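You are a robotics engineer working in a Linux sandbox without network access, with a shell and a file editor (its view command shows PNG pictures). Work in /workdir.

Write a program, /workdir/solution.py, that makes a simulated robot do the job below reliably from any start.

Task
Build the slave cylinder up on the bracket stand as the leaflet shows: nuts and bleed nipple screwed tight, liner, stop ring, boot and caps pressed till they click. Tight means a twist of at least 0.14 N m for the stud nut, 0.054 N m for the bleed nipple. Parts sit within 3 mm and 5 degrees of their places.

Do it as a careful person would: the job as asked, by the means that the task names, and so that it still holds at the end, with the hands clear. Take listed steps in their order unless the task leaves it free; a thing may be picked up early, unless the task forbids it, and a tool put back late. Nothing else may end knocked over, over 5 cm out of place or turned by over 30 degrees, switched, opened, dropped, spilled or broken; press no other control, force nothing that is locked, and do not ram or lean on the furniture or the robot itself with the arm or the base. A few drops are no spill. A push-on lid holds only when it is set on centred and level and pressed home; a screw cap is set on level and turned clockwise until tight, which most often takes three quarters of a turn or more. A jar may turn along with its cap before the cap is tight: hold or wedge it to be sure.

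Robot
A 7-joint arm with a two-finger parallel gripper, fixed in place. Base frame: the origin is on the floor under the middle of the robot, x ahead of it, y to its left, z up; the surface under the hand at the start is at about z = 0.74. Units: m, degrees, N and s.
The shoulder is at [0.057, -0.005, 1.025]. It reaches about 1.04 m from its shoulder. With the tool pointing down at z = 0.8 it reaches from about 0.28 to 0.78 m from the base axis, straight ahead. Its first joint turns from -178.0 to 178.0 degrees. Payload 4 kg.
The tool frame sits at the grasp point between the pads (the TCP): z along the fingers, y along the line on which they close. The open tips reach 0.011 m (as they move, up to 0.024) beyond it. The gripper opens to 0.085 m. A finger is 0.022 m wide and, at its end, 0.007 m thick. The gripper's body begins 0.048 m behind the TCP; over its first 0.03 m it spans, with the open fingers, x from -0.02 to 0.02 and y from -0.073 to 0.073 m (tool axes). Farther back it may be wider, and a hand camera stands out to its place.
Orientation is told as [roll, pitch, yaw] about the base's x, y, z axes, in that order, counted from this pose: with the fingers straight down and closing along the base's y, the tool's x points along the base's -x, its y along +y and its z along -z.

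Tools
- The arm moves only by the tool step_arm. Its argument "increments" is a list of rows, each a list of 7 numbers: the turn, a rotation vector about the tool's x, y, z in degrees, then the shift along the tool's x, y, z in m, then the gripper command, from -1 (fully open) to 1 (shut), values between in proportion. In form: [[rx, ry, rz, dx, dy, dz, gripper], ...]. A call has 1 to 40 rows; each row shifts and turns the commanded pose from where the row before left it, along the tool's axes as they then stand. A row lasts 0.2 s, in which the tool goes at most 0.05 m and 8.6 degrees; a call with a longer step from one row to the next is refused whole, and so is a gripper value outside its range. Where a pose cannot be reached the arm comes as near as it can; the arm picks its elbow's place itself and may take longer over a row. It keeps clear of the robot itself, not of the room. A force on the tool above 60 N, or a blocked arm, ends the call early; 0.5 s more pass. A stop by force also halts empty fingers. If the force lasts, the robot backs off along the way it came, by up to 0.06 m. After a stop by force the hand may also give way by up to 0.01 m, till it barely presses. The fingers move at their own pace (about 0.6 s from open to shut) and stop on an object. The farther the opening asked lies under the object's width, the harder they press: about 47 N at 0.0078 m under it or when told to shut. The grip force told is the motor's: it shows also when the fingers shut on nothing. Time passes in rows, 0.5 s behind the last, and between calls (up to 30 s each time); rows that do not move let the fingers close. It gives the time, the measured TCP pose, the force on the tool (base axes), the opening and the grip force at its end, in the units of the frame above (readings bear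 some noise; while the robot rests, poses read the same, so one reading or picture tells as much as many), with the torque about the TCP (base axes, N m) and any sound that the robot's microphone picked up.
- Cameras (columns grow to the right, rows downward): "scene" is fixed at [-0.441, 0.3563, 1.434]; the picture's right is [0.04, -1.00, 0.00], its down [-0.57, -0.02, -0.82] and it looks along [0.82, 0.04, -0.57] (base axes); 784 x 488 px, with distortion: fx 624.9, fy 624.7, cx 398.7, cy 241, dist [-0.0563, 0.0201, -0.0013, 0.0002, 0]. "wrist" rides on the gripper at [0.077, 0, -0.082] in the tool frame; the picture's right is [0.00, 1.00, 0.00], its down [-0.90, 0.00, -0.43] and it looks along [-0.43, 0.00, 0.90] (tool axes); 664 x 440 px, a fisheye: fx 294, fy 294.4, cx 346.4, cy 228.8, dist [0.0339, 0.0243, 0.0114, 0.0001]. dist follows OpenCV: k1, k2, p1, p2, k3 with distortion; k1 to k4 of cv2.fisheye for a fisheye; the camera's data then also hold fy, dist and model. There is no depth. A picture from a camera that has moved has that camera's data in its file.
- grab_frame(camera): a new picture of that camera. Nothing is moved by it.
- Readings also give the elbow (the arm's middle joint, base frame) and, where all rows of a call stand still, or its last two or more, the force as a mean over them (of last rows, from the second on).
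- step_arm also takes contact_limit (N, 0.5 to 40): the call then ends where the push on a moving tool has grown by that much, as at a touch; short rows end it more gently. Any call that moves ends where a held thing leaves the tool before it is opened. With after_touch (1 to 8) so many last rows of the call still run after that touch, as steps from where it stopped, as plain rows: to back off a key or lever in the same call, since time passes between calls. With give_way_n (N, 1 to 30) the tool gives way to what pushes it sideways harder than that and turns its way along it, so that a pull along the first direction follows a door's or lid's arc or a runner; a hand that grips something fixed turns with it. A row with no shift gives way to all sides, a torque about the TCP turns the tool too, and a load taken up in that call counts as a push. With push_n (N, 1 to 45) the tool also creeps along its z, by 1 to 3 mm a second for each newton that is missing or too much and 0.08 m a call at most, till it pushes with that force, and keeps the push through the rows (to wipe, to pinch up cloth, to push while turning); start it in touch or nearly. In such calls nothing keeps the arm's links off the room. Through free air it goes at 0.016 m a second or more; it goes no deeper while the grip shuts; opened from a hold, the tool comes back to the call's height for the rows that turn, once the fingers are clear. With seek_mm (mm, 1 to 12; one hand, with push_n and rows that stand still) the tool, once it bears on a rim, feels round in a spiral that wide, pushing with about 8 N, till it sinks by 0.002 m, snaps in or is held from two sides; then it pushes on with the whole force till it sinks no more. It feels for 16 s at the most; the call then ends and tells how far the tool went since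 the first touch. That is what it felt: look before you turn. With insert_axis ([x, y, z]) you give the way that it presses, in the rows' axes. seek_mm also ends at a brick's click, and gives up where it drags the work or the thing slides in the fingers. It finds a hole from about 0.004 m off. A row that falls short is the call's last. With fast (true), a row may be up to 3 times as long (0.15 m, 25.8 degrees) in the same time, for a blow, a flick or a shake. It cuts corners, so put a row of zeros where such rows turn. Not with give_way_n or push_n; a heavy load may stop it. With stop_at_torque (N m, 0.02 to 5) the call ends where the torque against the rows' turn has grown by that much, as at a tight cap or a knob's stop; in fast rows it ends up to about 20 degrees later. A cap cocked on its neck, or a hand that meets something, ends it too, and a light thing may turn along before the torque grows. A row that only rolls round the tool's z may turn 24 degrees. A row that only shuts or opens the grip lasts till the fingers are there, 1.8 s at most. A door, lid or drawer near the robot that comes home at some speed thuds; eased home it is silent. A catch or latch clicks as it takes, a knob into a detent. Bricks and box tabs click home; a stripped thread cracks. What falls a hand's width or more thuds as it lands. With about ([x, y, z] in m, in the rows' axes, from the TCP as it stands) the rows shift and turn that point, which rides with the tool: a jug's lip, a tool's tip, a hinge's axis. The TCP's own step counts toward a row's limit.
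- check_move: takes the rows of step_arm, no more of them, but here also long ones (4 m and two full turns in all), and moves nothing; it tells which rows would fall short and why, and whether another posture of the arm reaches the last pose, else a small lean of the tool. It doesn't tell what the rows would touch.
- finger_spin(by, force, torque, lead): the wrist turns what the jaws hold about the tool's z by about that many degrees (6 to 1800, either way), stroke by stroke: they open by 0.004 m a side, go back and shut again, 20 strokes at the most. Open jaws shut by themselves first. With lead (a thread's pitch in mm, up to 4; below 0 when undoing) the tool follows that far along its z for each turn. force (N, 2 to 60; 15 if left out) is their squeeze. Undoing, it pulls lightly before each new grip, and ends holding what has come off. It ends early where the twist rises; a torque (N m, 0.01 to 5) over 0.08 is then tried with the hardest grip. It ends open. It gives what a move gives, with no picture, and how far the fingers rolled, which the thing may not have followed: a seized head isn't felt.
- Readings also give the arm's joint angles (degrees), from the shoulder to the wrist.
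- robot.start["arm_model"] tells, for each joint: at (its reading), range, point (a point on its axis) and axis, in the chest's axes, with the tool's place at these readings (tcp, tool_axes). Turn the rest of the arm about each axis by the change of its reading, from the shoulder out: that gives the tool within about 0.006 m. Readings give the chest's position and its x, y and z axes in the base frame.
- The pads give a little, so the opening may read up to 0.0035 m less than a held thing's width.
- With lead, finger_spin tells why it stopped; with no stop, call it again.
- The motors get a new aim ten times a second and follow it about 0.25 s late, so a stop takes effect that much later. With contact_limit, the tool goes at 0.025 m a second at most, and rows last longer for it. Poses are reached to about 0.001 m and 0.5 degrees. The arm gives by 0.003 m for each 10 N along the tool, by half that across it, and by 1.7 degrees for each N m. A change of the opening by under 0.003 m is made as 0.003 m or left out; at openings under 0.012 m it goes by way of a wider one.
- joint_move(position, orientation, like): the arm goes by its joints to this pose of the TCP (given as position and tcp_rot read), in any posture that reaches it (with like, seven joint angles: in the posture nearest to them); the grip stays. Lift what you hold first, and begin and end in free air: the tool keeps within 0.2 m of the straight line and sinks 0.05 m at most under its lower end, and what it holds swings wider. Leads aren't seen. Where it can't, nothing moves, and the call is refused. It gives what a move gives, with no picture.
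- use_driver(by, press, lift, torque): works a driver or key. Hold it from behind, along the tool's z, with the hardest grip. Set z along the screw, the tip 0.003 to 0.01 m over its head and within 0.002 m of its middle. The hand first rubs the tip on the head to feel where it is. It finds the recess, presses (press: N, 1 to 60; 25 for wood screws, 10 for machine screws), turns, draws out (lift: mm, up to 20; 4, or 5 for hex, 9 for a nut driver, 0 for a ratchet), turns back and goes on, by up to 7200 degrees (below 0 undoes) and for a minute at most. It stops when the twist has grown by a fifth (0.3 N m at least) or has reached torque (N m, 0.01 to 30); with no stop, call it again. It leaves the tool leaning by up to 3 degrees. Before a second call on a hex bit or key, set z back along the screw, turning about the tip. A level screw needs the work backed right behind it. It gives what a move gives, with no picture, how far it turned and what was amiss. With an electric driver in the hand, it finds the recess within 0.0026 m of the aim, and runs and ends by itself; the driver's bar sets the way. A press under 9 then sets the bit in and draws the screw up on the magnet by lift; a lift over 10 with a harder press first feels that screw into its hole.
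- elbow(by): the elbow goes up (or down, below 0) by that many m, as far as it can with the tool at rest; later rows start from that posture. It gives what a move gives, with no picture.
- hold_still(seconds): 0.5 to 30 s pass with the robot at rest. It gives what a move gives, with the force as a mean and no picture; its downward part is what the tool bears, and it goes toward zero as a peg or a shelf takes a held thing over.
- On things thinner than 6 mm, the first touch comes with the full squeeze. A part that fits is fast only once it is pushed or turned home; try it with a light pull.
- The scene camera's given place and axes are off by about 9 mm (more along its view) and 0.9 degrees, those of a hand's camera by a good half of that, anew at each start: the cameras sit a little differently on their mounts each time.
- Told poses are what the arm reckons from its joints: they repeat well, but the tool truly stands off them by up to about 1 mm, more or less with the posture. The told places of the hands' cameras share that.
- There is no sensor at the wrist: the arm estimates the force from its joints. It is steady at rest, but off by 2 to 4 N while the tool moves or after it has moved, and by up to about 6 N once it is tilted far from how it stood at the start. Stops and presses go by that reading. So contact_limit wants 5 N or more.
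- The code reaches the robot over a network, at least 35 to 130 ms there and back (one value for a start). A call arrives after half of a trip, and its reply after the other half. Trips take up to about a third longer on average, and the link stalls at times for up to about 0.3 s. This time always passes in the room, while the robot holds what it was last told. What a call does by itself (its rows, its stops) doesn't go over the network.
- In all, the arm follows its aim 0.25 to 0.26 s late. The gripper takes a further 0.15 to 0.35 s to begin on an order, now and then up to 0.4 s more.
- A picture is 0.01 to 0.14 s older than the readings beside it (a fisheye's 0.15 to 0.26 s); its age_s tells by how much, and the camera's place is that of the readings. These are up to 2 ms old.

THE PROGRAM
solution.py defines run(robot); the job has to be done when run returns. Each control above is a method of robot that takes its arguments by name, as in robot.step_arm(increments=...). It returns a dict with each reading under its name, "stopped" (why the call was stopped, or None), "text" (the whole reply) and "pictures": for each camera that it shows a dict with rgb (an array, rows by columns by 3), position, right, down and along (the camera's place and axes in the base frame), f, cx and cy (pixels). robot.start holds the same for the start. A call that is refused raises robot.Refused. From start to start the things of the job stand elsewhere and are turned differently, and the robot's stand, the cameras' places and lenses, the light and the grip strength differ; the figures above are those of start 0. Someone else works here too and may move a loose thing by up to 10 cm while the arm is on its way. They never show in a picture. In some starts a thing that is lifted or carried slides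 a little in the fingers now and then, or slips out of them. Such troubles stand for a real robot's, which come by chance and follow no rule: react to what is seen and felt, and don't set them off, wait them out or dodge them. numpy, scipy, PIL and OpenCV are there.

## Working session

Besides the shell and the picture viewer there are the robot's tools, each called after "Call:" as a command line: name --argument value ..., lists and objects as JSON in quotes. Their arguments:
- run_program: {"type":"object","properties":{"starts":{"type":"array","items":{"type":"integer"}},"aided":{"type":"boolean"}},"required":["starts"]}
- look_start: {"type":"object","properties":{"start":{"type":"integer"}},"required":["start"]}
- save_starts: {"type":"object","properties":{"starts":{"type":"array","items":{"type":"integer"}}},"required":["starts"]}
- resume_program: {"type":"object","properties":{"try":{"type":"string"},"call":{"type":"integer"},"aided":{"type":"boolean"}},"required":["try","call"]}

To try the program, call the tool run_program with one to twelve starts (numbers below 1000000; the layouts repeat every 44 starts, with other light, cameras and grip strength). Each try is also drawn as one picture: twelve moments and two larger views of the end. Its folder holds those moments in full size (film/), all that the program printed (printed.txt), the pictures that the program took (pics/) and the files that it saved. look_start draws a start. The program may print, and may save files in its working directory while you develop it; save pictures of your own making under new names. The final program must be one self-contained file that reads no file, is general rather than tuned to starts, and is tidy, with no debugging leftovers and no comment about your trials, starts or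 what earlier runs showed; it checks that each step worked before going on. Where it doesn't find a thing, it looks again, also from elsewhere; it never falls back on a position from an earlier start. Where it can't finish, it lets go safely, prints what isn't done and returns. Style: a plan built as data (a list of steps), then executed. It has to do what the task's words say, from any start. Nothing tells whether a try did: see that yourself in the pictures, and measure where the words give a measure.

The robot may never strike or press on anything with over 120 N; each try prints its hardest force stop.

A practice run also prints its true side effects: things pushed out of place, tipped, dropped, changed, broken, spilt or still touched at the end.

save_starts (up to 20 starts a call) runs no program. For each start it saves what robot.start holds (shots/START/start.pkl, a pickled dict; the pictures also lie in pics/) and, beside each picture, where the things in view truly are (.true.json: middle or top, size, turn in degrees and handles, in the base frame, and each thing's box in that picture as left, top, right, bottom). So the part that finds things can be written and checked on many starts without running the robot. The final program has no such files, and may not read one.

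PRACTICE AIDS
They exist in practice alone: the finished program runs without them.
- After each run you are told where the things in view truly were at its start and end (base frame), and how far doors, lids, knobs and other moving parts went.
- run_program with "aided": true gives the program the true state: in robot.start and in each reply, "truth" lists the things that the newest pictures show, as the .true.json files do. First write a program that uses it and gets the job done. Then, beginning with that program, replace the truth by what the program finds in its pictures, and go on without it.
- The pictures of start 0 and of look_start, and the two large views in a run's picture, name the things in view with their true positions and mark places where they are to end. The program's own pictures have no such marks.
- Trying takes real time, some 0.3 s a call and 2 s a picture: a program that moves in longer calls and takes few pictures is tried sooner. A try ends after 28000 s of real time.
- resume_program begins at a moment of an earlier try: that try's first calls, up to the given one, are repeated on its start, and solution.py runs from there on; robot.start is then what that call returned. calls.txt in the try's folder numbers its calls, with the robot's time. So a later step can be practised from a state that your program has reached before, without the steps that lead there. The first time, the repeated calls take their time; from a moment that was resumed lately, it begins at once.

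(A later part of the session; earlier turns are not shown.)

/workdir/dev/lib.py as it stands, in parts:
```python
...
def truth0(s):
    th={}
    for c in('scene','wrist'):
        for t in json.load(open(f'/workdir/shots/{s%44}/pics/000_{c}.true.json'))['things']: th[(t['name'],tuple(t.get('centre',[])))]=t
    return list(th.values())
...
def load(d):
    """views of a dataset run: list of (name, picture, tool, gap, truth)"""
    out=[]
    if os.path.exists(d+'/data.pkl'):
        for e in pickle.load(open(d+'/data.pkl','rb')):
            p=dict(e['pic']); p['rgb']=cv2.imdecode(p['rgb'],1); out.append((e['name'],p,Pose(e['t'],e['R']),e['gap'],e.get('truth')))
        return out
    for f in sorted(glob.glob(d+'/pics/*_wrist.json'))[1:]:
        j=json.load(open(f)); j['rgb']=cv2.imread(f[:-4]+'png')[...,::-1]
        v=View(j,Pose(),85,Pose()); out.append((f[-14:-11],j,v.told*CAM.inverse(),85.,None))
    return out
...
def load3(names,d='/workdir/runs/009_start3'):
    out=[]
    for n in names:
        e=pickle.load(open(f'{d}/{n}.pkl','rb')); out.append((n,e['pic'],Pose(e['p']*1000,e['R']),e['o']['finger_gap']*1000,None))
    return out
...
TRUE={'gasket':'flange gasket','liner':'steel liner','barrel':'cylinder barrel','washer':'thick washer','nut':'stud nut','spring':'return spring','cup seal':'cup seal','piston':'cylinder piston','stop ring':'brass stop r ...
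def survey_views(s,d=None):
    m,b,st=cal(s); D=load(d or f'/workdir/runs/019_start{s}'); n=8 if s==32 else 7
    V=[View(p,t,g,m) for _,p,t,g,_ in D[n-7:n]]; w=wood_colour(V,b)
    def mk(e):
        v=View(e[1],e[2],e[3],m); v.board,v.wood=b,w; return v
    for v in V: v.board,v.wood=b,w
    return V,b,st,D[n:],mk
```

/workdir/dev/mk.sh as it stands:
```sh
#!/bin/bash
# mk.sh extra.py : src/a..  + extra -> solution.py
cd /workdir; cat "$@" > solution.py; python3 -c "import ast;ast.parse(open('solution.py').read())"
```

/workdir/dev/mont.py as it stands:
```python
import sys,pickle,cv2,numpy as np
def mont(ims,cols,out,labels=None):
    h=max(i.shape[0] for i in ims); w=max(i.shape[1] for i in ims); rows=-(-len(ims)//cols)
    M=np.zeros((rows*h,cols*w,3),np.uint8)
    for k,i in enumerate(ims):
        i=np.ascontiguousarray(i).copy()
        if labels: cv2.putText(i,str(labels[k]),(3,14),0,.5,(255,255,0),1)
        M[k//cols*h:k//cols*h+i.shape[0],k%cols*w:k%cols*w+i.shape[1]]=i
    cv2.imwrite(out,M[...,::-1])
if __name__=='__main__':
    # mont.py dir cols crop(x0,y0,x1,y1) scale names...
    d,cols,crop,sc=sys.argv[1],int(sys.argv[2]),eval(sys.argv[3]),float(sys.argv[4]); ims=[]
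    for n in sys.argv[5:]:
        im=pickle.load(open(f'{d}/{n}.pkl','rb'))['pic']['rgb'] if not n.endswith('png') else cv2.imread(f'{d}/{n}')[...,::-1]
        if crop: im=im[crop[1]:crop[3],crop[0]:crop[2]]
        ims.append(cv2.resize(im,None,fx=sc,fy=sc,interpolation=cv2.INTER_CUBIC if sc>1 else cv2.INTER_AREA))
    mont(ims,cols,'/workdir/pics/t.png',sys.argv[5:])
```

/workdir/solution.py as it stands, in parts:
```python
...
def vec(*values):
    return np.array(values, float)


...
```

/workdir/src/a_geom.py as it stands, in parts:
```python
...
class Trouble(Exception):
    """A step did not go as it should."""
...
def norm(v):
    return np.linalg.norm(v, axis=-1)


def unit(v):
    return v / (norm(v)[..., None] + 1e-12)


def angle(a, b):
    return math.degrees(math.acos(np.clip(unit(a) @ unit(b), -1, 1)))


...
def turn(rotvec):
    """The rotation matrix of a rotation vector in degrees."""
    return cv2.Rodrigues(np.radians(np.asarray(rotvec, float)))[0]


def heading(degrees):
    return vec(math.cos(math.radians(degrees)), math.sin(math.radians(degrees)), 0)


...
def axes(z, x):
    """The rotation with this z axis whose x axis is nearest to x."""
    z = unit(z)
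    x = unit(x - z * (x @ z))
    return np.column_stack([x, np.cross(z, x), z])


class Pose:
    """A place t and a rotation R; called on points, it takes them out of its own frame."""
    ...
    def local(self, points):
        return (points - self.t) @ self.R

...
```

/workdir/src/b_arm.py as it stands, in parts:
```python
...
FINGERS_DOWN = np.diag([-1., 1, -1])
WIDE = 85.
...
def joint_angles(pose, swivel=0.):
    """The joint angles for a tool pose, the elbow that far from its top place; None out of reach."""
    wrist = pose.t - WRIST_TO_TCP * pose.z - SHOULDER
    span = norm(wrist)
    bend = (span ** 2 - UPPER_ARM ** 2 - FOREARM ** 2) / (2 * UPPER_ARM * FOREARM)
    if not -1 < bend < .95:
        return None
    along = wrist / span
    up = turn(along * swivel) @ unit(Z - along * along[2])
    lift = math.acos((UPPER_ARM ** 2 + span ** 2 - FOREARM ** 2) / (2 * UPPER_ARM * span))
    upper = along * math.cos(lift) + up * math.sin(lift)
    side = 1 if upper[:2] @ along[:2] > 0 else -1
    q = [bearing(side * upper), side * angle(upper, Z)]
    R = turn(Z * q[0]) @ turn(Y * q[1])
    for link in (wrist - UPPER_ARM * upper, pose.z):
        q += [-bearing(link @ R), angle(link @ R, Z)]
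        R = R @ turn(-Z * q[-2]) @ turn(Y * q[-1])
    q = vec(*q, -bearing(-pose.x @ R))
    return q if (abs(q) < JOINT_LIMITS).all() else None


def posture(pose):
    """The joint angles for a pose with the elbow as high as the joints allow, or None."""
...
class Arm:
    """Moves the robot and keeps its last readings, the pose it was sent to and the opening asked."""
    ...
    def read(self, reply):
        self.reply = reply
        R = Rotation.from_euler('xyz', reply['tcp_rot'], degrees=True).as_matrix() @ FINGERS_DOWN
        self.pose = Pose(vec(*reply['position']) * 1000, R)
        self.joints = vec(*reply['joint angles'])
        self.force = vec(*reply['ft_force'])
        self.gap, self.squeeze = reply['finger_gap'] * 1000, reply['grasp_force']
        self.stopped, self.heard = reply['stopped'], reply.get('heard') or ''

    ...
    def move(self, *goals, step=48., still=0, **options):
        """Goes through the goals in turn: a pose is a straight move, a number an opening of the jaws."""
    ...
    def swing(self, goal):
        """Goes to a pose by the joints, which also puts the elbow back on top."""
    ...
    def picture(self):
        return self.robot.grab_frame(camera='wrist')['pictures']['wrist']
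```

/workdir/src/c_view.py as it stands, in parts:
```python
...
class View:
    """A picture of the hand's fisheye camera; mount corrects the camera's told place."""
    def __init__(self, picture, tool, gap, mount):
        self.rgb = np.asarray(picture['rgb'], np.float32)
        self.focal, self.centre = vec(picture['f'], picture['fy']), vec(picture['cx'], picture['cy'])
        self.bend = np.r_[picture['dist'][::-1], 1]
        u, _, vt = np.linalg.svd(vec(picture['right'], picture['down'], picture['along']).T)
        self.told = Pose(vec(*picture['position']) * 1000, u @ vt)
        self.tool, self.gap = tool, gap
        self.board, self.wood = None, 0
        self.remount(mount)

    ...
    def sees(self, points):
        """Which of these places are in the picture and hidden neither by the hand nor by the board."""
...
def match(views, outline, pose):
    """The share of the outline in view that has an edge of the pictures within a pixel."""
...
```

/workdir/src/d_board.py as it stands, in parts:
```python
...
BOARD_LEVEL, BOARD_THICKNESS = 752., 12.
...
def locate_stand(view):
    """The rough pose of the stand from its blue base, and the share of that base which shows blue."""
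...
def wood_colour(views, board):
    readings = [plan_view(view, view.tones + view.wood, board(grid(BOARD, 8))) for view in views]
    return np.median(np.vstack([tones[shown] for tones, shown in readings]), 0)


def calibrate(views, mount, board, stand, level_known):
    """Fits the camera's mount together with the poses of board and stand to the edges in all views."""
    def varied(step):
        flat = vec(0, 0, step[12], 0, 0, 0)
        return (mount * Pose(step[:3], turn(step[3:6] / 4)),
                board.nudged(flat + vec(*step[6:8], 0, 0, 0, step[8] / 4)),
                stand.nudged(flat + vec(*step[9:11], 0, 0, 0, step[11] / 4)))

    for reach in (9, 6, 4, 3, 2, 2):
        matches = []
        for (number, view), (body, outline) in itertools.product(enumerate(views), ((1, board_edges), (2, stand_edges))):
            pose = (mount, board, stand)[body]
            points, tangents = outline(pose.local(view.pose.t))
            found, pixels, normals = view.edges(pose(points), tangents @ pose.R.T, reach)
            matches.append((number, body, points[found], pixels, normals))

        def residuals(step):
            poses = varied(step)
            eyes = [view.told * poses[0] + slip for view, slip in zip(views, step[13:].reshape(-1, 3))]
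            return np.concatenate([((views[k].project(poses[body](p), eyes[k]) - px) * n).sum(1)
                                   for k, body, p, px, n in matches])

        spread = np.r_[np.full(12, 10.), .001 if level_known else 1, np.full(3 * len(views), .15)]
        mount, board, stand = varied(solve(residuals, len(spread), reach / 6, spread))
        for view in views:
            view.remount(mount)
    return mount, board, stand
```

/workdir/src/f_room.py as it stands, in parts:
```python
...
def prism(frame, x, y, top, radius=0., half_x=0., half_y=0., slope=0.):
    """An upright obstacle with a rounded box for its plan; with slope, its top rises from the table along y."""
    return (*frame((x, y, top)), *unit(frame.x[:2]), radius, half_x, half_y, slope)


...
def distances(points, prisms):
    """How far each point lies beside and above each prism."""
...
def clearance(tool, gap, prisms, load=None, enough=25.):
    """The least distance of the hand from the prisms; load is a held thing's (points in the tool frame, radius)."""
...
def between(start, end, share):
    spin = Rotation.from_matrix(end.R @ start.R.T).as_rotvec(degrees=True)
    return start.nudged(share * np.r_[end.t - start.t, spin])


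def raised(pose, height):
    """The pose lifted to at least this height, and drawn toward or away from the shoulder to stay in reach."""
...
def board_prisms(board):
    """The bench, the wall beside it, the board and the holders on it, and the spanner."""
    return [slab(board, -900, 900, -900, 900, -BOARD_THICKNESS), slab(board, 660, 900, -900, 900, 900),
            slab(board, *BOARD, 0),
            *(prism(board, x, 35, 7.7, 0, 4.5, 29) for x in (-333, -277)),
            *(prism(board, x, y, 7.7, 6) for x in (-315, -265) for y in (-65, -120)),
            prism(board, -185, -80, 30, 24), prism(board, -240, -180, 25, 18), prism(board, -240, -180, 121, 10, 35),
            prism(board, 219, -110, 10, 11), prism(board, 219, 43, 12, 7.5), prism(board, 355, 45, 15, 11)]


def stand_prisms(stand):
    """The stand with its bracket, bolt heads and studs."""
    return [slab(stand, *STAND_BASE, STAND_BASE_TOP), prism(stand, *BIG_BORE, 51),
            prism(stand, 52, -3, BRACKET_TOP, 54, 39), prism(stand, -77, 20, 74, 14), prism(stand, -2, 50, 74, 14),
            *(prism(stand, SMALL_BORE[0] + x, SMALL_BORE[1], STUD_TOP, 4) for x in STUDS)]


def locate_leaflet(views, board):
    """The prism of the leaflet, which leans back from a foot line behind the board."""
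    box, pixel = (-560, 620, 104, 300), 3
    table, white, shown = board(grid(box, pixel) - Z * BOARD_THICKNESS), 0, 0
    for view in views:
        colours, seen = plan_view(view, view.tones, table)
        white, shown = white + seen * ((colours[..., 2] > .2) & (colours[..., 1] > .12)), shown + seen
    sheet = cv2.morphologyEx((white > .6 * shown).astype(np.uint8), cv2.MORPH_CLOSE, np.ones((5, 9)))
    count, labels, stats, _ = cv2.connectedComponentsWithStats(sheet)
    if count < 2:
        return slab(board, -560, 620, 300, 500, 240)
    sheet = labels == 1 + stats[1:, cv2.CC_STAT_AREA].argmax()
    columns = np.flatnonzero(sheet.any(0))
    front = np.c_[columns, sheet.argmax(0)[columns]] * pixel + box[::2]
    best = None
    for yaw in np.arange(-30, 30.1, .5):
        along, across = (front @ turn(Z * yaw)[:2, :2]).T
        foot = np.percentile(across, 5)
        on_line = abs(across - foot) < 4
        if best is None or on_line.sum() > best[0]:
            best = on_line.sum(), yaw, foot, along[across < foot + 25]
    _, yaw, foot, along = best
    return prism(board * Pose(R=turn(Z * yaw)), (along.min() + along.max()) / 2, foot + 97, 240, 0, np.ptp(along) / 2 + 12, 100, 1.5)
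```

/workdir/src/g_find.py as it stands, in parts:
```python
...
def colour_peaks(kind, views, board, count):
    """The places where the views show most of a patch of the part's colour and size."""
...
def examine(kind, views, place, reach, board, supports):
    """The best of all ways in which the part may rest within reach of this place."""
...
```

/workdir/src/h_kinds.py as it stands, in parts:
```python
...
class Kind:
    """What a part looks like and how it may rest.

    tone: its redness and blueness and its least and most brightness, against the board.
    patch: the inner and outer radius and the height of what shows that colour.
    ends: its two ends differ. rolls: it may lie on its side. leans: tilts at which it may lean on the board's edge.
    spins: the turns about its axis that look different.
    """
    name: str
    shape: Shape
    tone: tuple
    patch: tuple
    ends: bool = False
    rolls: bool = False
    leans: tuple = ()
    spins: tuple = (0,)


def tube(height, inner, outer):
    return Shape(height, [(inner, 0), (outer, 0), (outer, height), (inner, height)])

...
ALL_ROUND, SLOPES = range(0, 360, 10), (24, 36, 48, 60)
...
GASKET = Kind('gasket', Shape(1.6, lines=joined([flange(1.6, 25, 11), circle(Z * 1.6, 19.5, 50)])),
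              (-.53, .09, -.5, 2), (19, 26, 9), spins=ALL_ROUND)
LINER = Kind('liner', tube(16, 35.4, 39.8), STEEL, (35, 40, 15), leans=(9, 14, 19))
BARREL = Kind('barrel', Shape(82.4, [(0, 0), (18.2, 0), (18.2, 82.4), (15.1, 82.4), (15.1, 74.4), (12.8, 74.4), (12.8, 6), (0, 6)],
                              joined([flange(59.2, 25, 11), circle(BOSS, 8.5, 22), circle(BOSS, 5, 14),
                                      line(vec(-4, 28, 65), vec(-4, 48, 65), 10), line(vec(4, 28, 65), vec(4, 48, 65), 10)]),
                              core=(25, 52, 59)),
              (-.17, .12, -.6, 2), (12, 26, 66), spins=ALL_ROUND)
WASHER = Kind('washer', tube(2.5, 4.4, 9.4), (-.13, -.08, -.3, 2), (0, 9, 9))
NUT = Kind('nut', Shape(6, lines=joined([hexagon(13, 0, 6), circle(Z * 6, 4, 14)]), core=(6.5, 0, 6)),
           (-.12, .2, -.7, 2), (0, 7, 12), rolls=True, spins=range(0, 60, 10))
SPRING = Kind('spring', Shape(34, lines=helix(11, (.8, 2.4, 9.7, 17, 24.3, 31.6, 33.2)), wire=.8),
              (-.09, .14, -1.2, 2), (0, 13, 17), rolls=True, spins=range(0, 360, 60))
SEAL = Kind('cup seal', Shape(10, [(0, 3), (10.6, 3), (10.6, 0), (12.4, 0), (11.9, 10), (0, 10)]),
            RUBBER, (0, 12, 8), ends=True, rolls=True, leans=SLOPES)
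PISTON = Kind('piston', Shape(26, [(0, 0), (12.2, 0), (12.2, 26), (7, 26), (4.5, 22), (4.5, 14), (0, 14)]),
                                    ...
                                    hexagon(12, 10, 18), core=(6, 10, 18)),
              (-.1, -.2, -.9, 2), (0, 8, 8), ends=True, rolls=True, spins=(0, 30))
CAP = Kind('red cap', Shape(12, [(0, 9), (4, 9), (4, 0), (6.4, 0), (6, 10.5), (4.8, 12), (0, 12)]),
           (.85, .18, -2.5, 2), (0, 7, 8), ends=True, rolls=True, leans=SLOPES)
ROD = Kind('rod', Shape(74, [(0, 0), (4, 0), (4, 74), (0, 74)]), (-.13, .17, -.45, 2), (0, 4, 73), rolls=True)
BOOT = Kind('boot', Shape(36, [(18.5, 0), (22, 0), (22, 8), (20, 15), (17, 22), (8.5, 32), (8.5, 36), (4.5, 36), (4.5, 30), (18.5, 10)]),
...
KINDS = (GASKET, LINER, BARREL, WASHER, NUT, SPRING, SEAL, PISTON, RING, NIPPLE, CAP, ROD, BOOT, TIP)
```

View /workdir/pics/t.png

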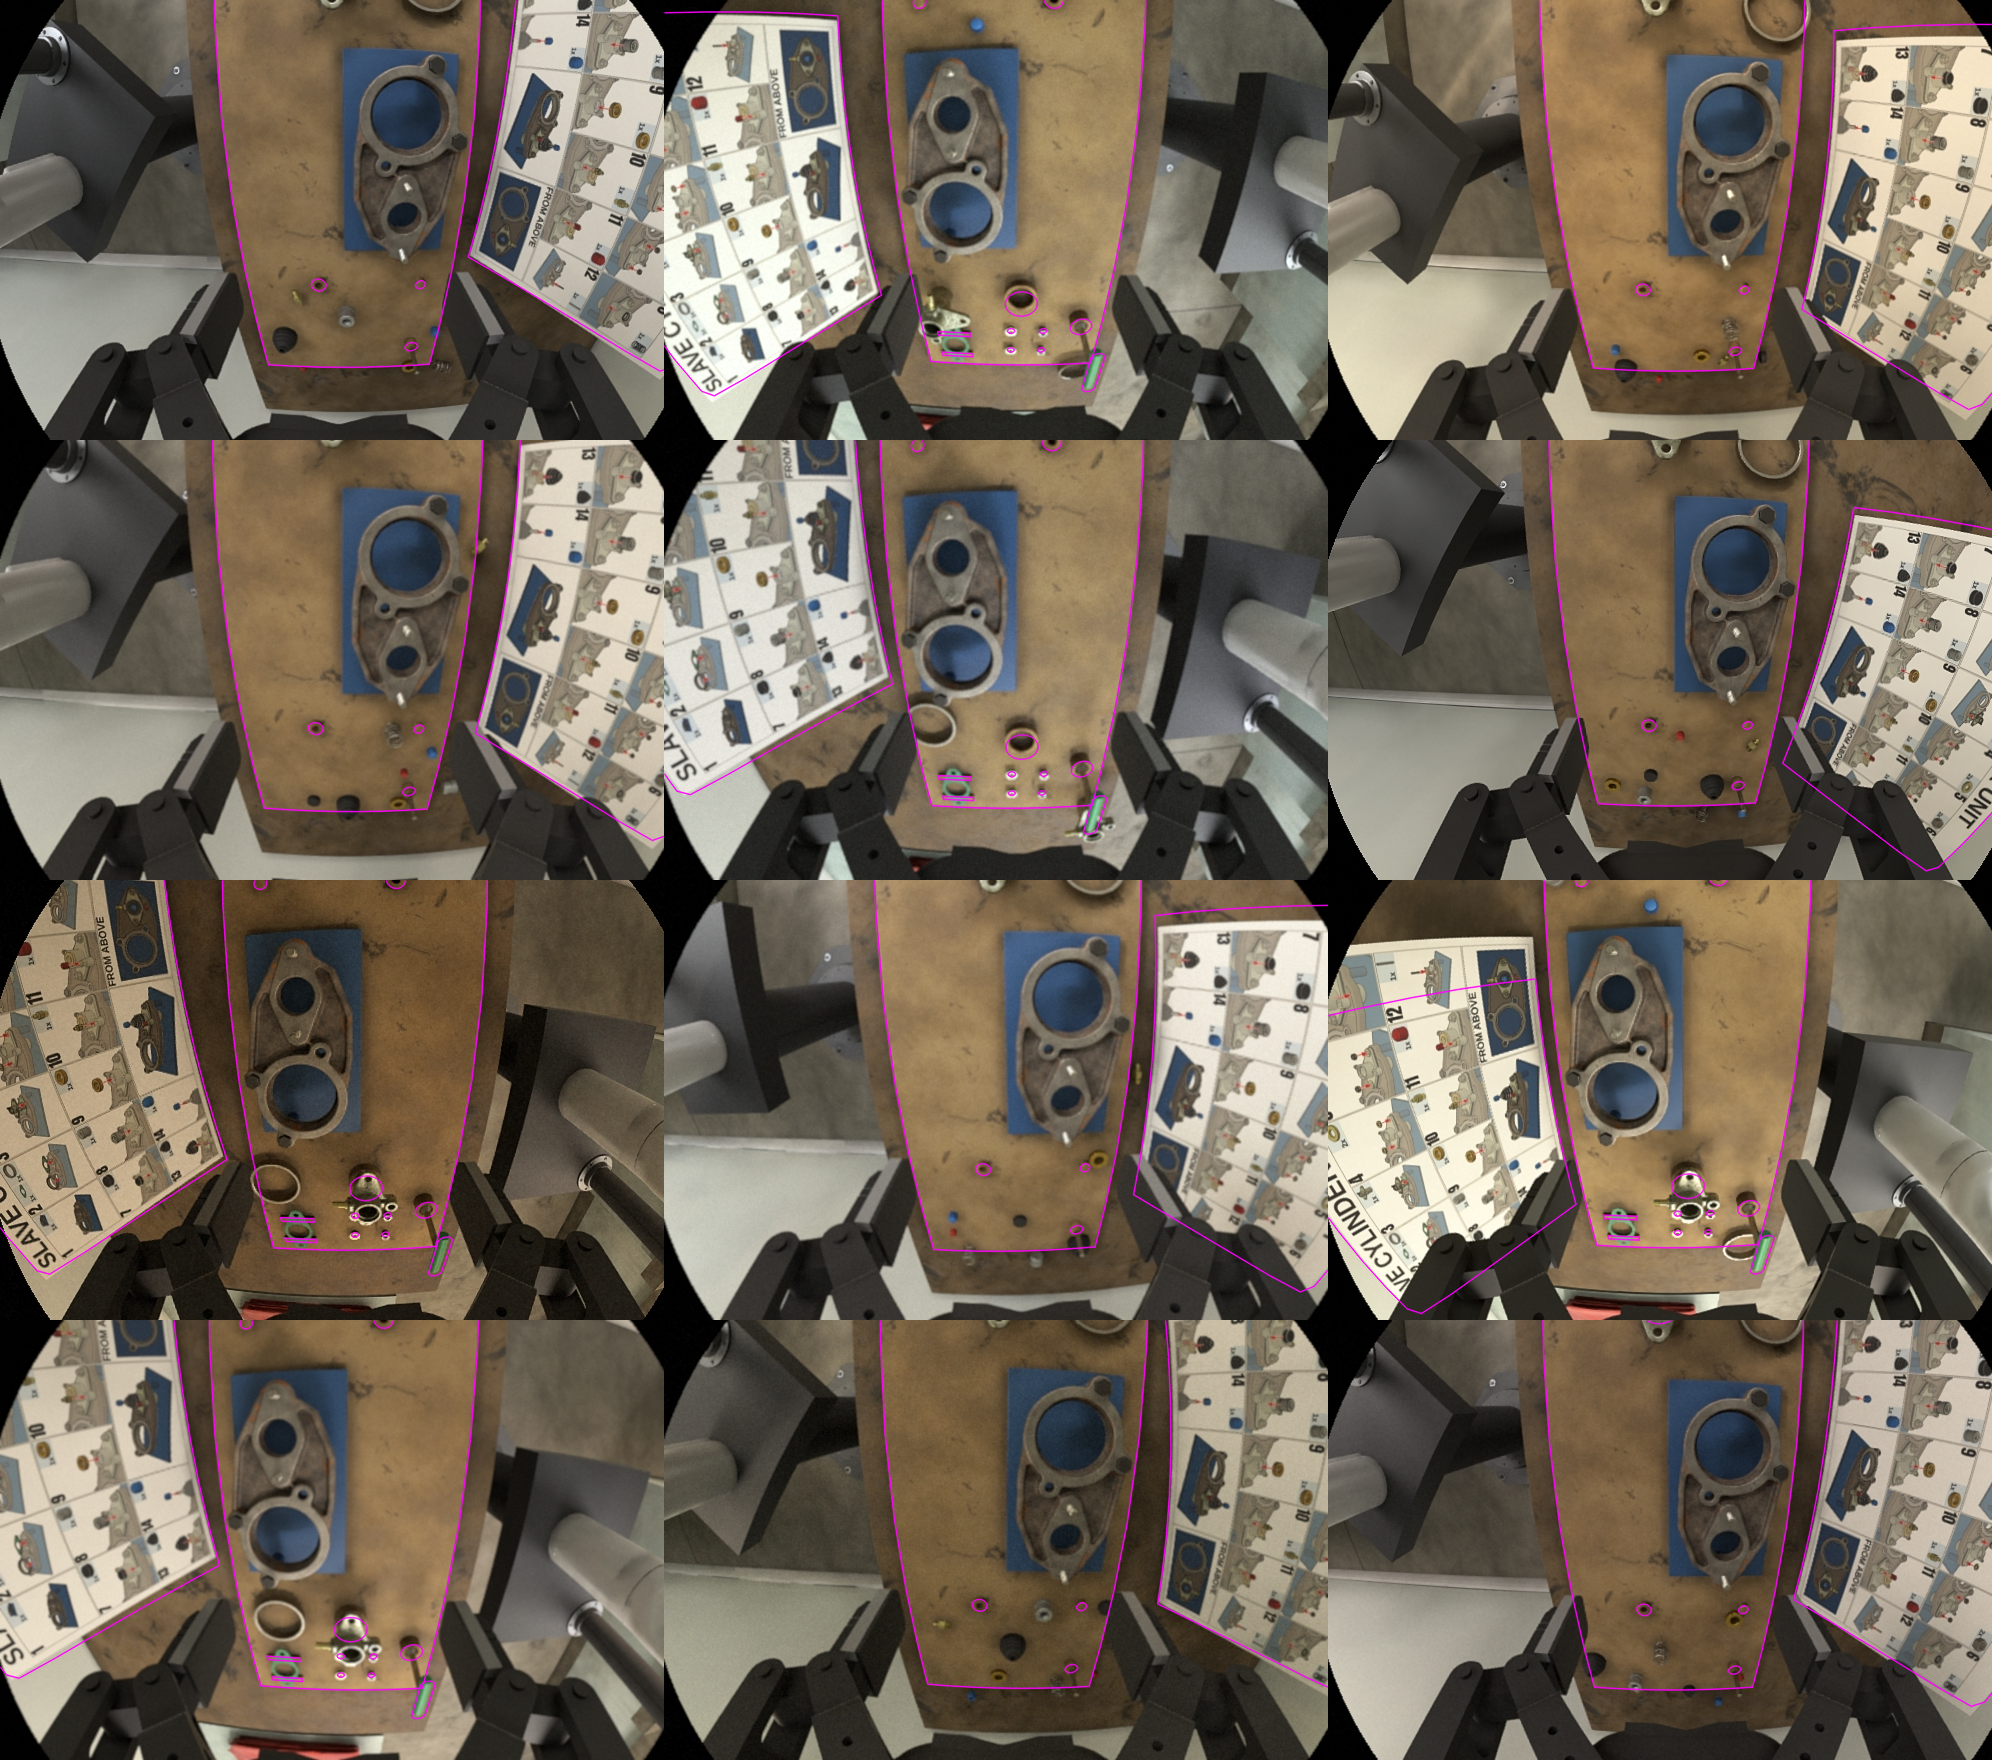

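```bash
cd /workdir; python3 - <<'E'
s=open('src/f_room.py').read()
s=s.replace("box, pixel = (-560, 620, 104, 300), 3","box, pixel = (-560, 620, 90, 300), 3")
s=s.replace("((colours[..., 2] > .2) & (colours[..., 1] > .12))","((colours[..., 1] > .15) & (colours[..., 1] + colours[..., 2] > .1))")
s=s.replace("prism(board, -185, -80, 30, 24)","prism(board, -185, -80, 25, 24)")
open('src/f_room.py','w').write(s)
E
cd dev; cat > t_ex.py <<'E'
from lib import *
ims=[];lab=[]
for s in map(int,sys.argv[1:]):
    V,b,st,D,mk=survey_views(s); L=locate_leaflet(V,b); print(s,'leaflet',b.local(vec(*L[:3])).round(),round(L[6]))
    sup=board_prisms(b)+stand_prisms(st)
    for k in KINDS:
        t=time.time(); P=colour_peaks(k,V,b,3); T=[x for x in truth0(s) if x['name']==TRUE[k.name]]; r=f'  {k.name:12s}'
        if not T: continue
        for p in P:
            vs=sorted([v for v in V if v.sees(p)],key=lambda v:norm(v.pose.t-p))[:3]
            if not vs: continue
            f=examine(k,vs,p,10,b,sup); x=min(T,key=lambda x:norm(vec(*x['centre'])*1000-f.pose.t)); e=norm(vec(*x['centre'])*1000-f.pose.t)
            r+=f"| {'*' if e<8 else ' '}{e:4.0f} {angle(f.pose.z,Z):3.0f}/{x['tilt']:3d} {f.score:4.0f} q{f.quality:5.2f} l{f.lead:3.0f}"
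        print(r,round(time.time()-t,1))
E
python3 t_ex.py 0 17 33 13
```

```text
0 leaflet [-25. 237. 240.] 220
  gasket      | *   3   0/  0  474 q 0.93 l573|    35   0/  0 -155 q-0.27 l-56|    54   0/  0    4 q 0.14 l103 1.7
  liner       | *   0   0/  0  748 q 0.73 l847|   317   0/  0    6 q 0.02 l105|   363   0/  0 -140 q-0.21 l-41 0.3
  barrel      | *   4   0/  0  543 q 0.43 l642|    42   0/  0 -374 q-0.29 l-275|   208   0/  0 -413 q-0.33 l-314 2.7
  washer      | *   0   0/  0  162 q 0.85 l261| *   1   0/  0  125 q 0.66 l224|   524   0/  0   -8 q-0.04 l 91 0.3
  nut         | *   0   0/  0   92 q 0.46 l 82| *   1   0/  0   14 q 0.07 l 19|   574  90/  0   15 q 0.13 l  6 0.6
  spring      | *   2  90/ 90  252 q 0.23 l230| *   1  90/ 90  257 q 0.24 l223|   786  90/ 90 -121 q-0.34 l  9 1.8
  cup seal    | *   1 132/ 47   75 q 0.27 l 12|   272  90/ 47   16 q 0.05 l 13|   380  90/ 47  -43 q-0.23 l  5 0.7
  piston      | *   1   0/  0  208 q 0.61 l 24|   325  90/  0  -11 q-0.04 l 12|   234  90/  0  -11 q-0.05 l  6 0.6
  stop ring   | *   1   0/  0  244 q 0.76 l196|    17   0/  0    5 q 0.04 l 14|    14  90/  0    7 q 0.02 l  7 0.6
  bleed nipple| *   1  90/ 90   58 q 0.21 l  8|   563 180/ 90   17 q 0.06 l 14|   515 180/ 90    1 q 0.00 l  3 0.7
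  red cap     | *   1  90/ 88   72 q 0.59 l 12 0.3
  rod         | *   0   0/  0   32 q 0.10 l 97|   221  90/  0   43 q 0.21 l 69|   390  90/  0    1 q 0.00 l 65 0.5
  boot        | *   1   0/  0  351 q 0.87 l441|   140   0/  0 -150 q-0.38 l 42|   278   0/  0  -66 q-0.29 l 46 0.3
  blue tip    | *   0   0/  0  129 q 0.77 l 53|   422  90/  0   -1 q-0.01 l 14|   178  90/  0   10 q 0.06 l 24 0.7
17 leaflet [  6. 263. 240.] 221
  gasket      | *   3   0/  0  385 q 0.74 l484|    46   0/  0    3 q 0.13 l102|    44   0/  0 -146 q-0.25 l-47 1.3
  liner       | *   2  15/ 13  514 q 0.68 l613|   366   0/ 13 -311 q-0.30 l-212|   672   0/ 13 -177 q-0.28 l-78 0.4
  barrel      | *   3   0/  0  516 q 0.46 l615|    14   0/  0 -335 q-0.27 l-236|   643   0/  0 -277 q-0.35 l-178 1.9
  washer      | *   0   0/  0  162 q 0.85 l261| *   1   0/  0  118 q 0.62 l217|   642   0/  0  -19 q-0.10 l 80 0.2
  nut         | *   1   0/  0   86 q 0.42 l 71| *   1   0/  0   58 q 0.28 l 44|   751  90/  0   48 q 0.26 l 28 0.5
  spring      | *   1  90/ 90  124 q 0.11 l182| *   3  90/ 90  104 q 0.10 l206|   823  90/ 90 -127 q-0.35 l  6 1.4
  cup seal    | *   1 180/  0  154 q 0.48 l  4|   140   0/  0   -7 q-0.04 l 10|   167  90/  0   -7 q-0.03 l  6 0.5
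  piston      | *   0  90/ 90  136 q 0.55 l 11|   346  90/ 90   29 q 0.22 l  4|   383  90/ 90  -25 q-0.15 l 21 0.4
  stop ring   | *   1  50/ 48   86 q 0.29 l104| *   1  50/ 48   87 q 0.29 l108|   120  90/ 48  -12 q-0.04 l 45 0.5
  bleed nipple| *   1  90/ 90   17 q 0.06 l  4|   678 180/ 90   13 q 0.05 l 15|   630 180/ 90  -11 q-0.04 l 12 0.7
  red cap     | *   0   0/  0  100 q 0.79 l 16 0.2
  rod         | *   1   0/  0   56 q 0.18 l126|   385  90/  0  -34 q-0.11 l 17|   388  90/  0  -29 q-0.09 l 12 0.6
  boot        | *   1   0/  0  312 q 0.77 l415|   137   0/  0 -142 q-0.37 l 26|   152   0/  0 -143 q-0.36 l 75 0.2
  blue tip    | *   0   0/  0  157 q 0.89 l 76|    87  90/  0    0 q 0.00 l 19|   290  90/  0   -7 q-0.04 l  4 0.6
33 leaflet [-49. 216. 240.] 219
  gasket      | *   3   0/  0  476 q 0.95 l575|    42   0/  0 -179 q-0.30 l-80|    53   0/  0    5 q 0.19 l104 1.3
  liner       | *   1   0/  0  603 q 0.63 l702|   482   0/  0 -156 q-0.21 l-57|   536   0/  0  -84 q-0.10 l 15 0.4
  barrel      | *   3   0/  0  616 q 0.49 l715|   408   0/  0 -242 q-0.29 l-143|    32   0/  0 -341 q-0.27 l-242 2.5
  washer      | *   1   0/  0  178 q 0.93 l277| *   0   0/  0  121 q 0.64 l220|   666   0/  0    0 q 0.00 l 99 0.3
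  nut         | *   0   0/  0   99 q 0.49 l 88| *   0   0/  0   34 q 0.17 l 42|   463  90/  0   -9 q-0.06 l 19 0.7
  spring      | *   2   0/  0  271 q 0.27 l356|   674  90/  0 -118 q-0.33 l 11|   270  90/  0 -362 q-0.33 l 35 1.8
  cup seal    | *   1   0/  0  170 q 0.94 l  2|   142   0/  0    4 q 0.02 l  8|   140  90/  0   20 q 0.07 l 13 0.6
  piston      | *   1   0/  0  224 q 0.67 l 50|   223  90/  0    4 q 0.02 l  6|    95  90/  0  -10 q-0.03 l 10 0.7
  stop ring   | *   2  37/ 37  226 q 0.73 l177| *   2  37/ 37  226 q 0.73 l178|    68  90/ 37    1 q 0.00 l  1 0.6
  bleed nipple| *   2  90/ 90   54 q 0.20 l 25|   650  90/ 90  -10 q-0.04 l  1|   701   0/ 90   17 q 0.06 l  8 0.7
  red cap     | *   1   0/  0  118 q 0.92 l 36 0.3
  rod         | *   1   0/  0   30 q 0.10 l 74|   383  90/  0  -21 q-0.07 l 16|   385  90/  0  -38 q-0.12 l  8 0.7
  boot        | *   1   0/  0  332 q 0.80 l304|   633   0/  0 -137 q-0.35 l 43|   466   0/  0 -115 q-0.29 l 46 0.3
  blue tip    | *   1   0/  0  160 q 0.92 l 86|    96  90/  0   31 q 0.19 l 38|   291  90/  0   -2 q-0.01 l  7 0.6
13 leaflet [115. 227. 240.] 224
  gasket      | *   3   0/  0  393 q 0.77 l492|    56   0/  0 -189 q-0.32 l-90|    44   0/  0    3 q 0.13 l102 1.4
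  liner       | *   1   0/  0  621 q 0.59 l720|   322   0/  0  -98 q-0.18 l  1|   449   0/  0  -85 q-0.24 l 14 0.4
  barrel      |    34   0/  0 -169 q-0.23 l-70| *   2   0/  0   81 q 0.11 l180|   795   0/  0 -104 q-0.24 l -5 1.0
  washer      | *   1   0/  0  162 q 0.85 l261| *   1   0/  0  111 q 0.58 l210|   509   0/  0  -20 q-0.10 l 79 0.2
  nut         | *   1   0/  0   91 q 0.44 l 67| *   1   0/  0   44 q 0.21 l 33|   606  90/  0   -2 q-0.02 l 20 0.5
  spring      | *   1   0/  0  198 q 0.19 l365|   654  90/  0 -175 q-0.34 l 16|   631   0/  0 -172 q-0.16 l 90 2.0
  cup seal    | *   1 180/180   42 q 0.13 l 22|   126   0/180   12 q 0.07 l 16|   374  90/180  -56 q-0.30 l  4 0.6
  piston      | *   1   0/  0  185 q 0.55 l 16|   389  90/  0  -13 q-0.06 l 16|   429  90/  0  -34 q-0.17 l 18 0.6
  stop ring   | *   1   0/  0  230 q 0.74 l248| *   7   0/  0    3 q 0.01 l 27|    14  90/  0  -19 q-0.06 l  9 0.5
  bleed nipple| *   1  90/ 90   39 q 0.14 l 24|   510   0/ 90  -13 q-0.05 l  3|   560 180/ 90   12 q 0.04 l  5 0.7
  red cap     | *   1   0/  0   28 q 0.68 l  7| *   1   0/  0   62 q 0.48 l 20 0.4
  rod         | *   1   0/  0   36 q 0.12 l106|   389   0/  0  -30 q-0.10 l  1|   381   0/  0  -23 q-0.08 l 12 0.6
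  boot        | *   1   0/  0  192 q 0.46 l199|   629   0/  0 -169 q-0.43 l 19|   115   0/  0 -119 q-0.31 l 15 0.5
  blue tip    | *   1   0/  0  146 q 0.83 l 83|   227  90/  0   -6 q-0.03 l  9|   441  90/  0   -1 q-0.01 l  3 0.6
```

```bash
cd /workdir; cat > src/i_cell.py <<'E'
# ---------------------------------------------------------------- getting about and looking

CAMERA = vec(78, 0, -82)
SURVEY = ((-210, -60, 220, 180), (-210, -60, 220, 90), (60, -40, 170, 90),
          (300, -20, 220, 90), (400, -60, 220, 0), (300, -130, 220, -50))
LOOKS = np.array([turn(heading(way) * tilt) @ axes(-Z, heading(side)) for side in range(0, 360, 15)
                  for tilt, ways in ((0, 1), (12, 8), (24, 12), (36, 12)) for way in range(0, 360, 360 // ways)])


@dataclass(eq=False)
class Part:
    """A part: where it was last seen, the close views that show it there, and whether it is fitted."""
    kind: Kind
    seen: Sighting = None
    views: list = field(default_factory=list)
    fitted: bool = False

    def prisms(self):
        pose, shape = self.seen.pose, self.kind.shape
        foot = pose * Pose(-Z * shape.height / 2)
        if self.kind.blocks and pose.z[2] > .9:
            return [prism(foot, *block) for block in self.kind.blocks]
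        rise = abs(pose.z[2])
        run = math.sqrt(max(0, 1 - rise ** 2))
        frame = Pose(pose.t, axes(Z, pose.z + 1e-6 * X))
        top = shape.height / 2 * rise + shape.radius * run
        return [prism(frame, 0, 0, top, shape.radius * rise, shape.height / 2 * run, shape.radius * (1 - rise))]


class Cell:
    """The robot at the bench, with what it has seen of the bench."""

    def __init__(self, robot):
        self.arm = Arm(robot)
        self.mount, self.wood = Pose(), 0
        self.board = self.stand = self.leaflet = self.load = None
        self.parts = [Part(kind) for kind in KINDS for _ in range(kind.count)]

    def supports(self):
        return board_prisms(self.board) + stand_prisms(self.stand)

    def prisms(self, *without):
        parts = [part for part in self.parts if part.seen and part not in without]
        return self.supports() + [self.leaflet] + [p for part in parts for p in part.prisms()]

    def look(self):
        view = View(self.arm.picture(), self.arm.pose, self.arm.gap, self.mount)
        view.board, view.wood = self.board, self.wood
        return view

    def go(self, *goals, **options):
        if not self.arm.move(*goals, **options):
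            raise Trouble(f'a move was stopped: {self.arm.stopped}')

    def travel(self, goal, opening=None):
        """Goes to a pose in free air by the lowest way that clears everything."""
        arm, prisms, start = self.arm, self.prisms(), self.arm.aim
        opening = opening or arm.opening
        gap = arm.gap if self.load else max(arm.gap, opening)

        def clear(poses, gap, margin):
            return all(clearance(pose, gap, prisms, self.load) > margin for pose in poses)

        def straight(low, high, gap):
            count = math.ceil(max(norm(high.t - low.t) / 8, angle(high.x, low.x) / 4, angle(high.z, low.z) / 3, 1))
            margin = min(4, clearance(low, gap, prisms, self.load) - .5)
            return clear((between(low, high, (k + 1) / count) for k in range(count)), gap, margin)

        if norm(goal.t - start.t) < 70 and max(angle(goal.x, start.x), angle(goal.z, start.z)) < 20 and straight(start, goal, gap):
            return self.go(opening, goal, still=2)
        for height in BOARD_LEVEL + vec(0, 75, 110, 145, 180, 220, 270, 330):
            up, over = raised(start, height), raised(goal, height)
            if up is None or over is None:
                continue
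            first, last = posture(up), posture(over)
            count = math.ceil((abs(last - first) / (2, 2, 3, 3, 5, 5, 10)).max()) + 2
            if (clear(map(tool_pose, np.linspace(first, last, count)), gap, 18)
                    and straight(start, up, arm.gap) and straight(goal, over, arm.gap if self.load else opening)):
                if norm(up.t - start.t) > 1:
                    self.go(up)
                if not arm.swing(over):
                    raise Trouble(f'a move was stopped: {arm.stopped}')
                return self.go(opening, goal, still=2)
        raise Trouble('there is no clear way')

    def viewpoint(self, target, side=None, standoff=55., past=()):
        """A tool pose that shows the target from near, the camera toward side if that is given."""
        options, prisms, screens = [], self.prisms(), self.prisms(*past)
        tilts = np.degrees(np.arccos(np.minimum(1, -LOOKS[:, 2, 2])))
        toward = unit(LOOKS @ (CAMERA - Z * standoff))
        costs = tilts / 25 + np.arccos(np.clip(LOOKS[:, :, 0] @ self.arm.aim.x, -1, 1)) / 3
        if side is not None:
            costs += 5 * np.arccos(np.clip(toward @ unit(side), -1, 1))
        for farther in (0, 20, 45, 80, 130, 200):
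            options += [(cost + farther / 25, R, standoff + farther) for cost, R in zip(costs, LOOKS)]
        for _, R, distance in sorted(options, key=lambda option: option[0]):
            pose = Pose(target - R[:, 2] * distance, R)
            sight = target + unit(pose(CAMERA) - target) * np.arange(14, 140, 7)[:, None]
            if (posture(pose) is not None and np.maximum(*distances(sight, screens)).min() > 0
                    and clearance(pose, WIDE, prisms, self.load) > 12):
                return pose
        raise Trouble('there is no place to look from')

    def look_down(self, frame, x, y, height, side):
        """A picture from high above a place of the frame, the camera toward side."""
        pose = raised(Pose(frame((x, y, height)), axes(-Z, frame.R @ heading(side))), 0)
        if pose is None:
            pose = raised(Pose(frame((x, y, height)), axes(-Z, frame.R @ heading(side / 2))), 0)
        if self.leaflet:
            self.travel(pose, WIDE)
        elif self.arm.swing(pose):
            self.go(WIDE, pose)
        else:
            raise Trouble(f'a move was stopped: {self.arm.stopped}')
        return self.look()

    def survey(self):
        """Finds the stand, then calibrates the camera on board and stand, and returns the views."""
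        arm = self.arm
        stand, _ = locate_stand(View(arm.reply['pictures']['wrist'], arm.pose, arm.gap, self.mount))
        for attempt in range(6):
            side = min((0, 180), key=lambda b: angle(stand.R @ heading(b), arm.pose.x))
            view = self.look_down(stand, 30, -60, 280, side)
            expected, (stand, share) = stand, locate_stand(view)
            if share > .15 and norm(stand.t - expected.t) < 40:
                break
            if share < .1:
                stand = Pose((*heading(50 - 50 * (attempt % 3))[:2] * 550, BOARD_LEVEL), turn(Z * (-40 - 50 * (attempt % 3))))
        else:
            raise Trouble('the stand is not to be seen')
        views = [view] + [self.look_down(stand, *place) for place in SURVEY]
        self.mount, self.board, self.stand = calibrate(views, self.mount, stand, stand)
        if min(match(views, board_edges, self.board), match(views, stand_edges, self.stand)) < .45:
            raise Trouble('board and stand do not fit their outlines')
        self.wood = wood_colour(views, self.board)
        for view in views:
            view.board, view.wood = self.board, self.wood
        self.leaflet = locate_leaflet(views, self.board)
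        return views

    def search(self, part, views, near=None):
        """The best sighting of the part in the views, at a place that no other part takes."""
        kind, found = part.kind, []
        others = [p for other in self.parts if other is not part and other.seen for p in other.prisms()] + [self.leaflet]
        for peak in colour_peaks(kind, views, self.board, 5):
            showing = sorted((view for view in views if view.sees(peak)), key=lambda view: norm(view.pose.t - peak))
            if showing and (near is None or norm((peak - near)[:2]) < 140) and np.maximum(*distances(peak - 3 * Z, others)).min() > -1:
                found.append(examine(kind, showing[:3], peak, 10, self.board, self.supports()))
                if found[-1].quality > 2 * kind.plain:
                    break
        best = max(found, key=lambda sighting: sighting.quality, default=None)
        return best if best and best.quality > kind.plain else None
E
python3 - <<'E'
s=open('/workdir/src/d_board.py').read()
s=s.replace("def calibrate(views, mount, board, stand, level_known):","def calibrate(views, mount, board, stand):").replace(".001 if level_known else 1,","1,")
open('/workdir/src/d_board.py','w').write(s)
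s=open('/workdir/src/h_kinds.py').read()
s=s.replace("    spins: tuple = (0,)\n","    spins: tuple = (0,)\n    plain: float = .2\n    count: int = 1\n    blocks: tuple = ()\n")
s=s.replace("(19, 26, 9), spins=ALL_ROUND)","(19, 26, 9), spins=ALL_ROUND, blocks=((0, 0, 1.6, 25), (2, 0, 1.6, 13, 38)))")
s=s.replace("(12, 26, 66), spins=ALL_ROUND)","(12, 26, 66), spins=ALL_ROUND, plain=.03,\n              blocks=((0, 0, 82.4, 18.2), (0, 0, 59.2, 25), (2, 0, 59.2, 14, 38), (0, -27, 70.4, 8.5, 0, 6), (0, 33, 71, 7, 0, 10)))")
s=s.replace("(0, 9, 9))","(0, 9, 9), count=2)").replace("spins=range(0, 60, 10))","spins=range(0, 60, 10), count=2, plain=.05)").replace("spins=range(0, 360, 60))","spins=range(0, 360, 60), plain=.0)").replace("spins=(0, 30))","spins=(0, 30), plain=.0)").replace("(0, 4, 73), rolls=True)","(0, 4, 73), plain=.0)").replace("RUBBER, (0, 12, 8), ends=True, rolls=True, leans=SLOPES)","RUBBER, (0, 12, 8), ends=True, rolls=True, leans=SLOPES, plain=.08)")
open('/workdir/src/h_kinds.py','w').write(s)
E
cat > dev/hook.py <<'E'

# ---- dev hook: records pictures with tool pose
import pickle as _pk
_DATA=[]; _TAG=['']
_look=Cell.look
def _look2(self):
    r=self.arm.robot.grab_frame(camera='wrist'); p=dict(r['pictures']['wrist'])
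    self.arm.picture=lambda: r['pictures']['wrist']
    v=_look(self); p['rgb']=cv2.imencode('.png',p['rgb'])[1]
    with open('data.pkl','ab') as f: _pk.dump(dict(name=_TAG[0],pic=p,t=self.arm.pose.t,R=self.arm.pose.R,gap=self.arm.gap,truth=r.get('truth'),q=self.arm.joints,time=self.arm.reply['t']),f)
    self.truth=r.get('truth')
    return v
Cell.look=_look2
E
cat > dev/ds2.py <<'E'
def run(robot):
    c=Cell(robot); views=c.survey()
    _pk.dump([(p.t,p.R) for p in (c.mount,c.board,c.stand)],open('cal.pkl','wb'))
    for p in c.parts: p.seen=c.search(p,views)
    miss=[p.kind.name for p in c.parts if not p.seen]
    if miss: print('missing',miss)
    for p in sorted((p for p in c.parts if p.seen),key=lambda p:-c.board.local(p.seen.pose.t)[0]):
        P=p.seen.pose; a=unit(P.z*(1,1,0)+1e-3*c.board.x)
        if p.kind in (WASHER,NUT) and any(q.kind is p.kind and q.views for q in c.parts): continue
        p.views=[1]
        sides=[a+Z,-a+Z,np.cross(a,Z)+.3*Z] if p.kind not in(GASKET,LINER,WASHER) else [a+2*Z]
        for j,sd in enumerate(sides):
            _TAG[0]=f'{p.kind.name} {j}'
            try:
                c.travel(c.viewpoint(P.t+Z*(30 if p.kind in (BARREL,ROD) else 0),sd,40,past=[p]),WIDE); c.look()
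            except Trouble as e: print(_TAG[0],e)
    c.arm.move(raised(c.arm.aim,950))
E
dev/mk.sh src/*.py dev/hook.py dev/ds2.py; cd dev; python3 - <<'E'
s=open('lib.py').read()
s=s.replace("""        for e in pickle.load(open(d+'/data.pkl','rb')):
""","""        f=open(d+'/data.pkl','rb'); E=[]
        while f.peek(1):
            e=pickle.load(f); E+=e if isinstance(e,list) else [e]
        for e in E:
""")
open('lib.py','w').write(s)
E
cat > fake.py <<'E'
from lib import *
class FakeRobot:
    """kinematic stand-in for dry runs of the planner"""
    class Refused(Exception): pass
    def __init__(s,start):
        s.start=pickle.load(open(f'/workdir/shots/{start}/start.pkl','rb')); a=Arm(s); s.p=a.pose; s.gap=a.gap; s.t=0; s.q=a.joints; s.hold=0
    def rep(s):
        return {'position':list(s.p.t/1000),'tcp_rot':list(Rotation.from_matrix(s.p.R@FINGERS_DOWN).as_euler('xyz',degrees=True)),'joint angles':list(s.q),'ft_force':[0,0,0],'finger_gap':max(s.gap,s.hold)/1000,'grasp_force':0,'stopped':None,'t':s.t}
    def step_arm(s,increments,**k):
        assert len(increments)<=40
        for r in increments:
            assert norm(vec(*r[3:6]))<=.05 and (norm(vec(*r[:3]))<=8.6 or (norm(vec(*r[:2],*r[3:6]))==0 and abs(r[2])<=24)),r
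            s.p=s.p*Pose(vec(*r[3:6])*1000,turn(r[:3])); s.gap=(1-r[6])*42.5; s.t+=.2
        s.t+=.6; return s.rep()
    def joint_move(s,position,orientation,like):
        s.p=Pose(vec(*position)*1000,Rotation.from_euler('xyz',orientation,degrees=True).as_matrix()@FINGERS_DOWN); s.q=vec(*like); s.t+=3; return s.rep()
E
cat > t_dry.py <<'E'
from fake import *
for s in (17,32,15,12):
    V,b,st,D,mk=survey_views(s); c=Cell(FakeRobot(s)); c.board,c.stand,c.leaflet=b,st,locate_leaflet(V,b); t=time.time()
    for p in c.parts: p.seen=c.search(p,V)
    print(s,'search',round(time.time()-t,1),[p.kind.name for p in c.parts if not p.seen]); t=time.time()
    for p in c.parts:
        if not p.seen: continue
        P=p.seen.pose; a=unit(P.z*(1,1,0)+1e-3*c.board.x); r=f'  {p.kind.name:12s}'
        for sd in [a+Z,-a+Z,np.cross(a,Z)+.3*Z]:
            t=time.time(); g=c.viewpoint(P.t,sd,40,past=[p]); t1=time.time()
            try: c.travel(g,WIDE)
            except Trouble as e: r+=' '+str(e)
            r+=f'| d{norm(g.t-P.t):4.0f} tilt{angle(g.z,-Z):3.0f} off{angle(g(CAMERA)-P.t,sd):3.0f} {t1-t:.1f} {time.time()-t1:.1f}'
        if s==17 or 'way' in r: print(r)
E
python3 t_dry.py
```

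```text
17 search 5.8 []
  gasket      | d  40 tilt  0 off 12 0.0 0.0| d  40 tilt 12 off  0 0.0 0.0| d  40 tilt 24 off 17 0.0 0.0
  liner       | d  60 tilt 12 off  5 0.0 0.0| d  60 tilt  0 off 25 0.1 0.0| d  60 tilt 36 off 10 0.0 0.0
  barrel      | d  60 tilt 12 off  4 0.0 0.0| d  60 tilt 12 off  4 0.0 0.0| d  60 tilt 36 off 15 0.0 0.0
  washer      | d  40 tilt 12 off  0 0.0 0.0| d  40 tilt 12 off  0 0.0 0.0| d  40 tilt 12 off 31 0.0 0.0
  washer      | d  40 tilt 12 off  0 0.0 0.1| d  40 tilt 12 off  0 0.0 0.0| d  40 tilt 12 off 40 0.1 0.0
  nut         | d  40 tilt 12 off 14 0.0 0.1| d  40 tilt 12 off  0 0.0 0.0| d  60 tilt  0 off 45 0.1 0.0
  nut         | d  60 tilt 24 off  9 0.1 0.0| d  60 tilt 24 off  9 0.1 0.0| d  60 tilt  0 off 49 0.1 0.0
  spring      | d  40 tilt 12 off  6 0.0 0.1| d  40 tilt 12 off  5 0.0 0.0| d  40 tilt  0 off 41 0.0 0.0
  cup seal    | d  40 tilt 12 off  0 0.0 0.0| d  40 tilt 12 off  0 0.0 0.0| d  40 tilt 36 off  5 0.0 0.1
  piston      | d  40 tilt 12 off 14 0.0 0.1| d  40 tilt 12 off  1 0.0 0.1| d  40 tilt 12 off 42 0.0 0.0
  stop ring   | d  40 tilt  0 off 12 0.0 0.0| d  40 tilt 12 off  0 0.0 0.0| d  40 tilt  0 off 42 0.0 0.0
  bleed nipple| d  40 tilt 24 off  4 0.0 0.1| d  40 tilt 24 off  4 0.0 0.1| d  40 tilt 12 off 29 0.0 0.0
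  red cap     | d  40 tilt 12 off  0 0.0 0.0| d  40 tilt 12 off  0 0.0 0.0| d  60 tilt 24 off 22 0.1 0.0
  rod         | d  40 tilt 12 off  0 0.0 0.0| d  40 tilt 12 off  0 0.0 0.0| d  40 tilt 36 off  5 0.0 0.0
  boot        | d  40 tilt 12 off  0 0.0 0.0| d  40 tilt 12 off  0 0.0 0.0| d  40 tilt 36 off  5 0.0 0.0
  blue tip    | d  40 tilt 12 off  0 0.0 0.0| d  40 tilt  0 off 12 0.0 0.1| d  60 tilt 36 off 15 0.0 0.1
32 search 5.8 []
15 search 7.3 []
12 search 5.3 []
```

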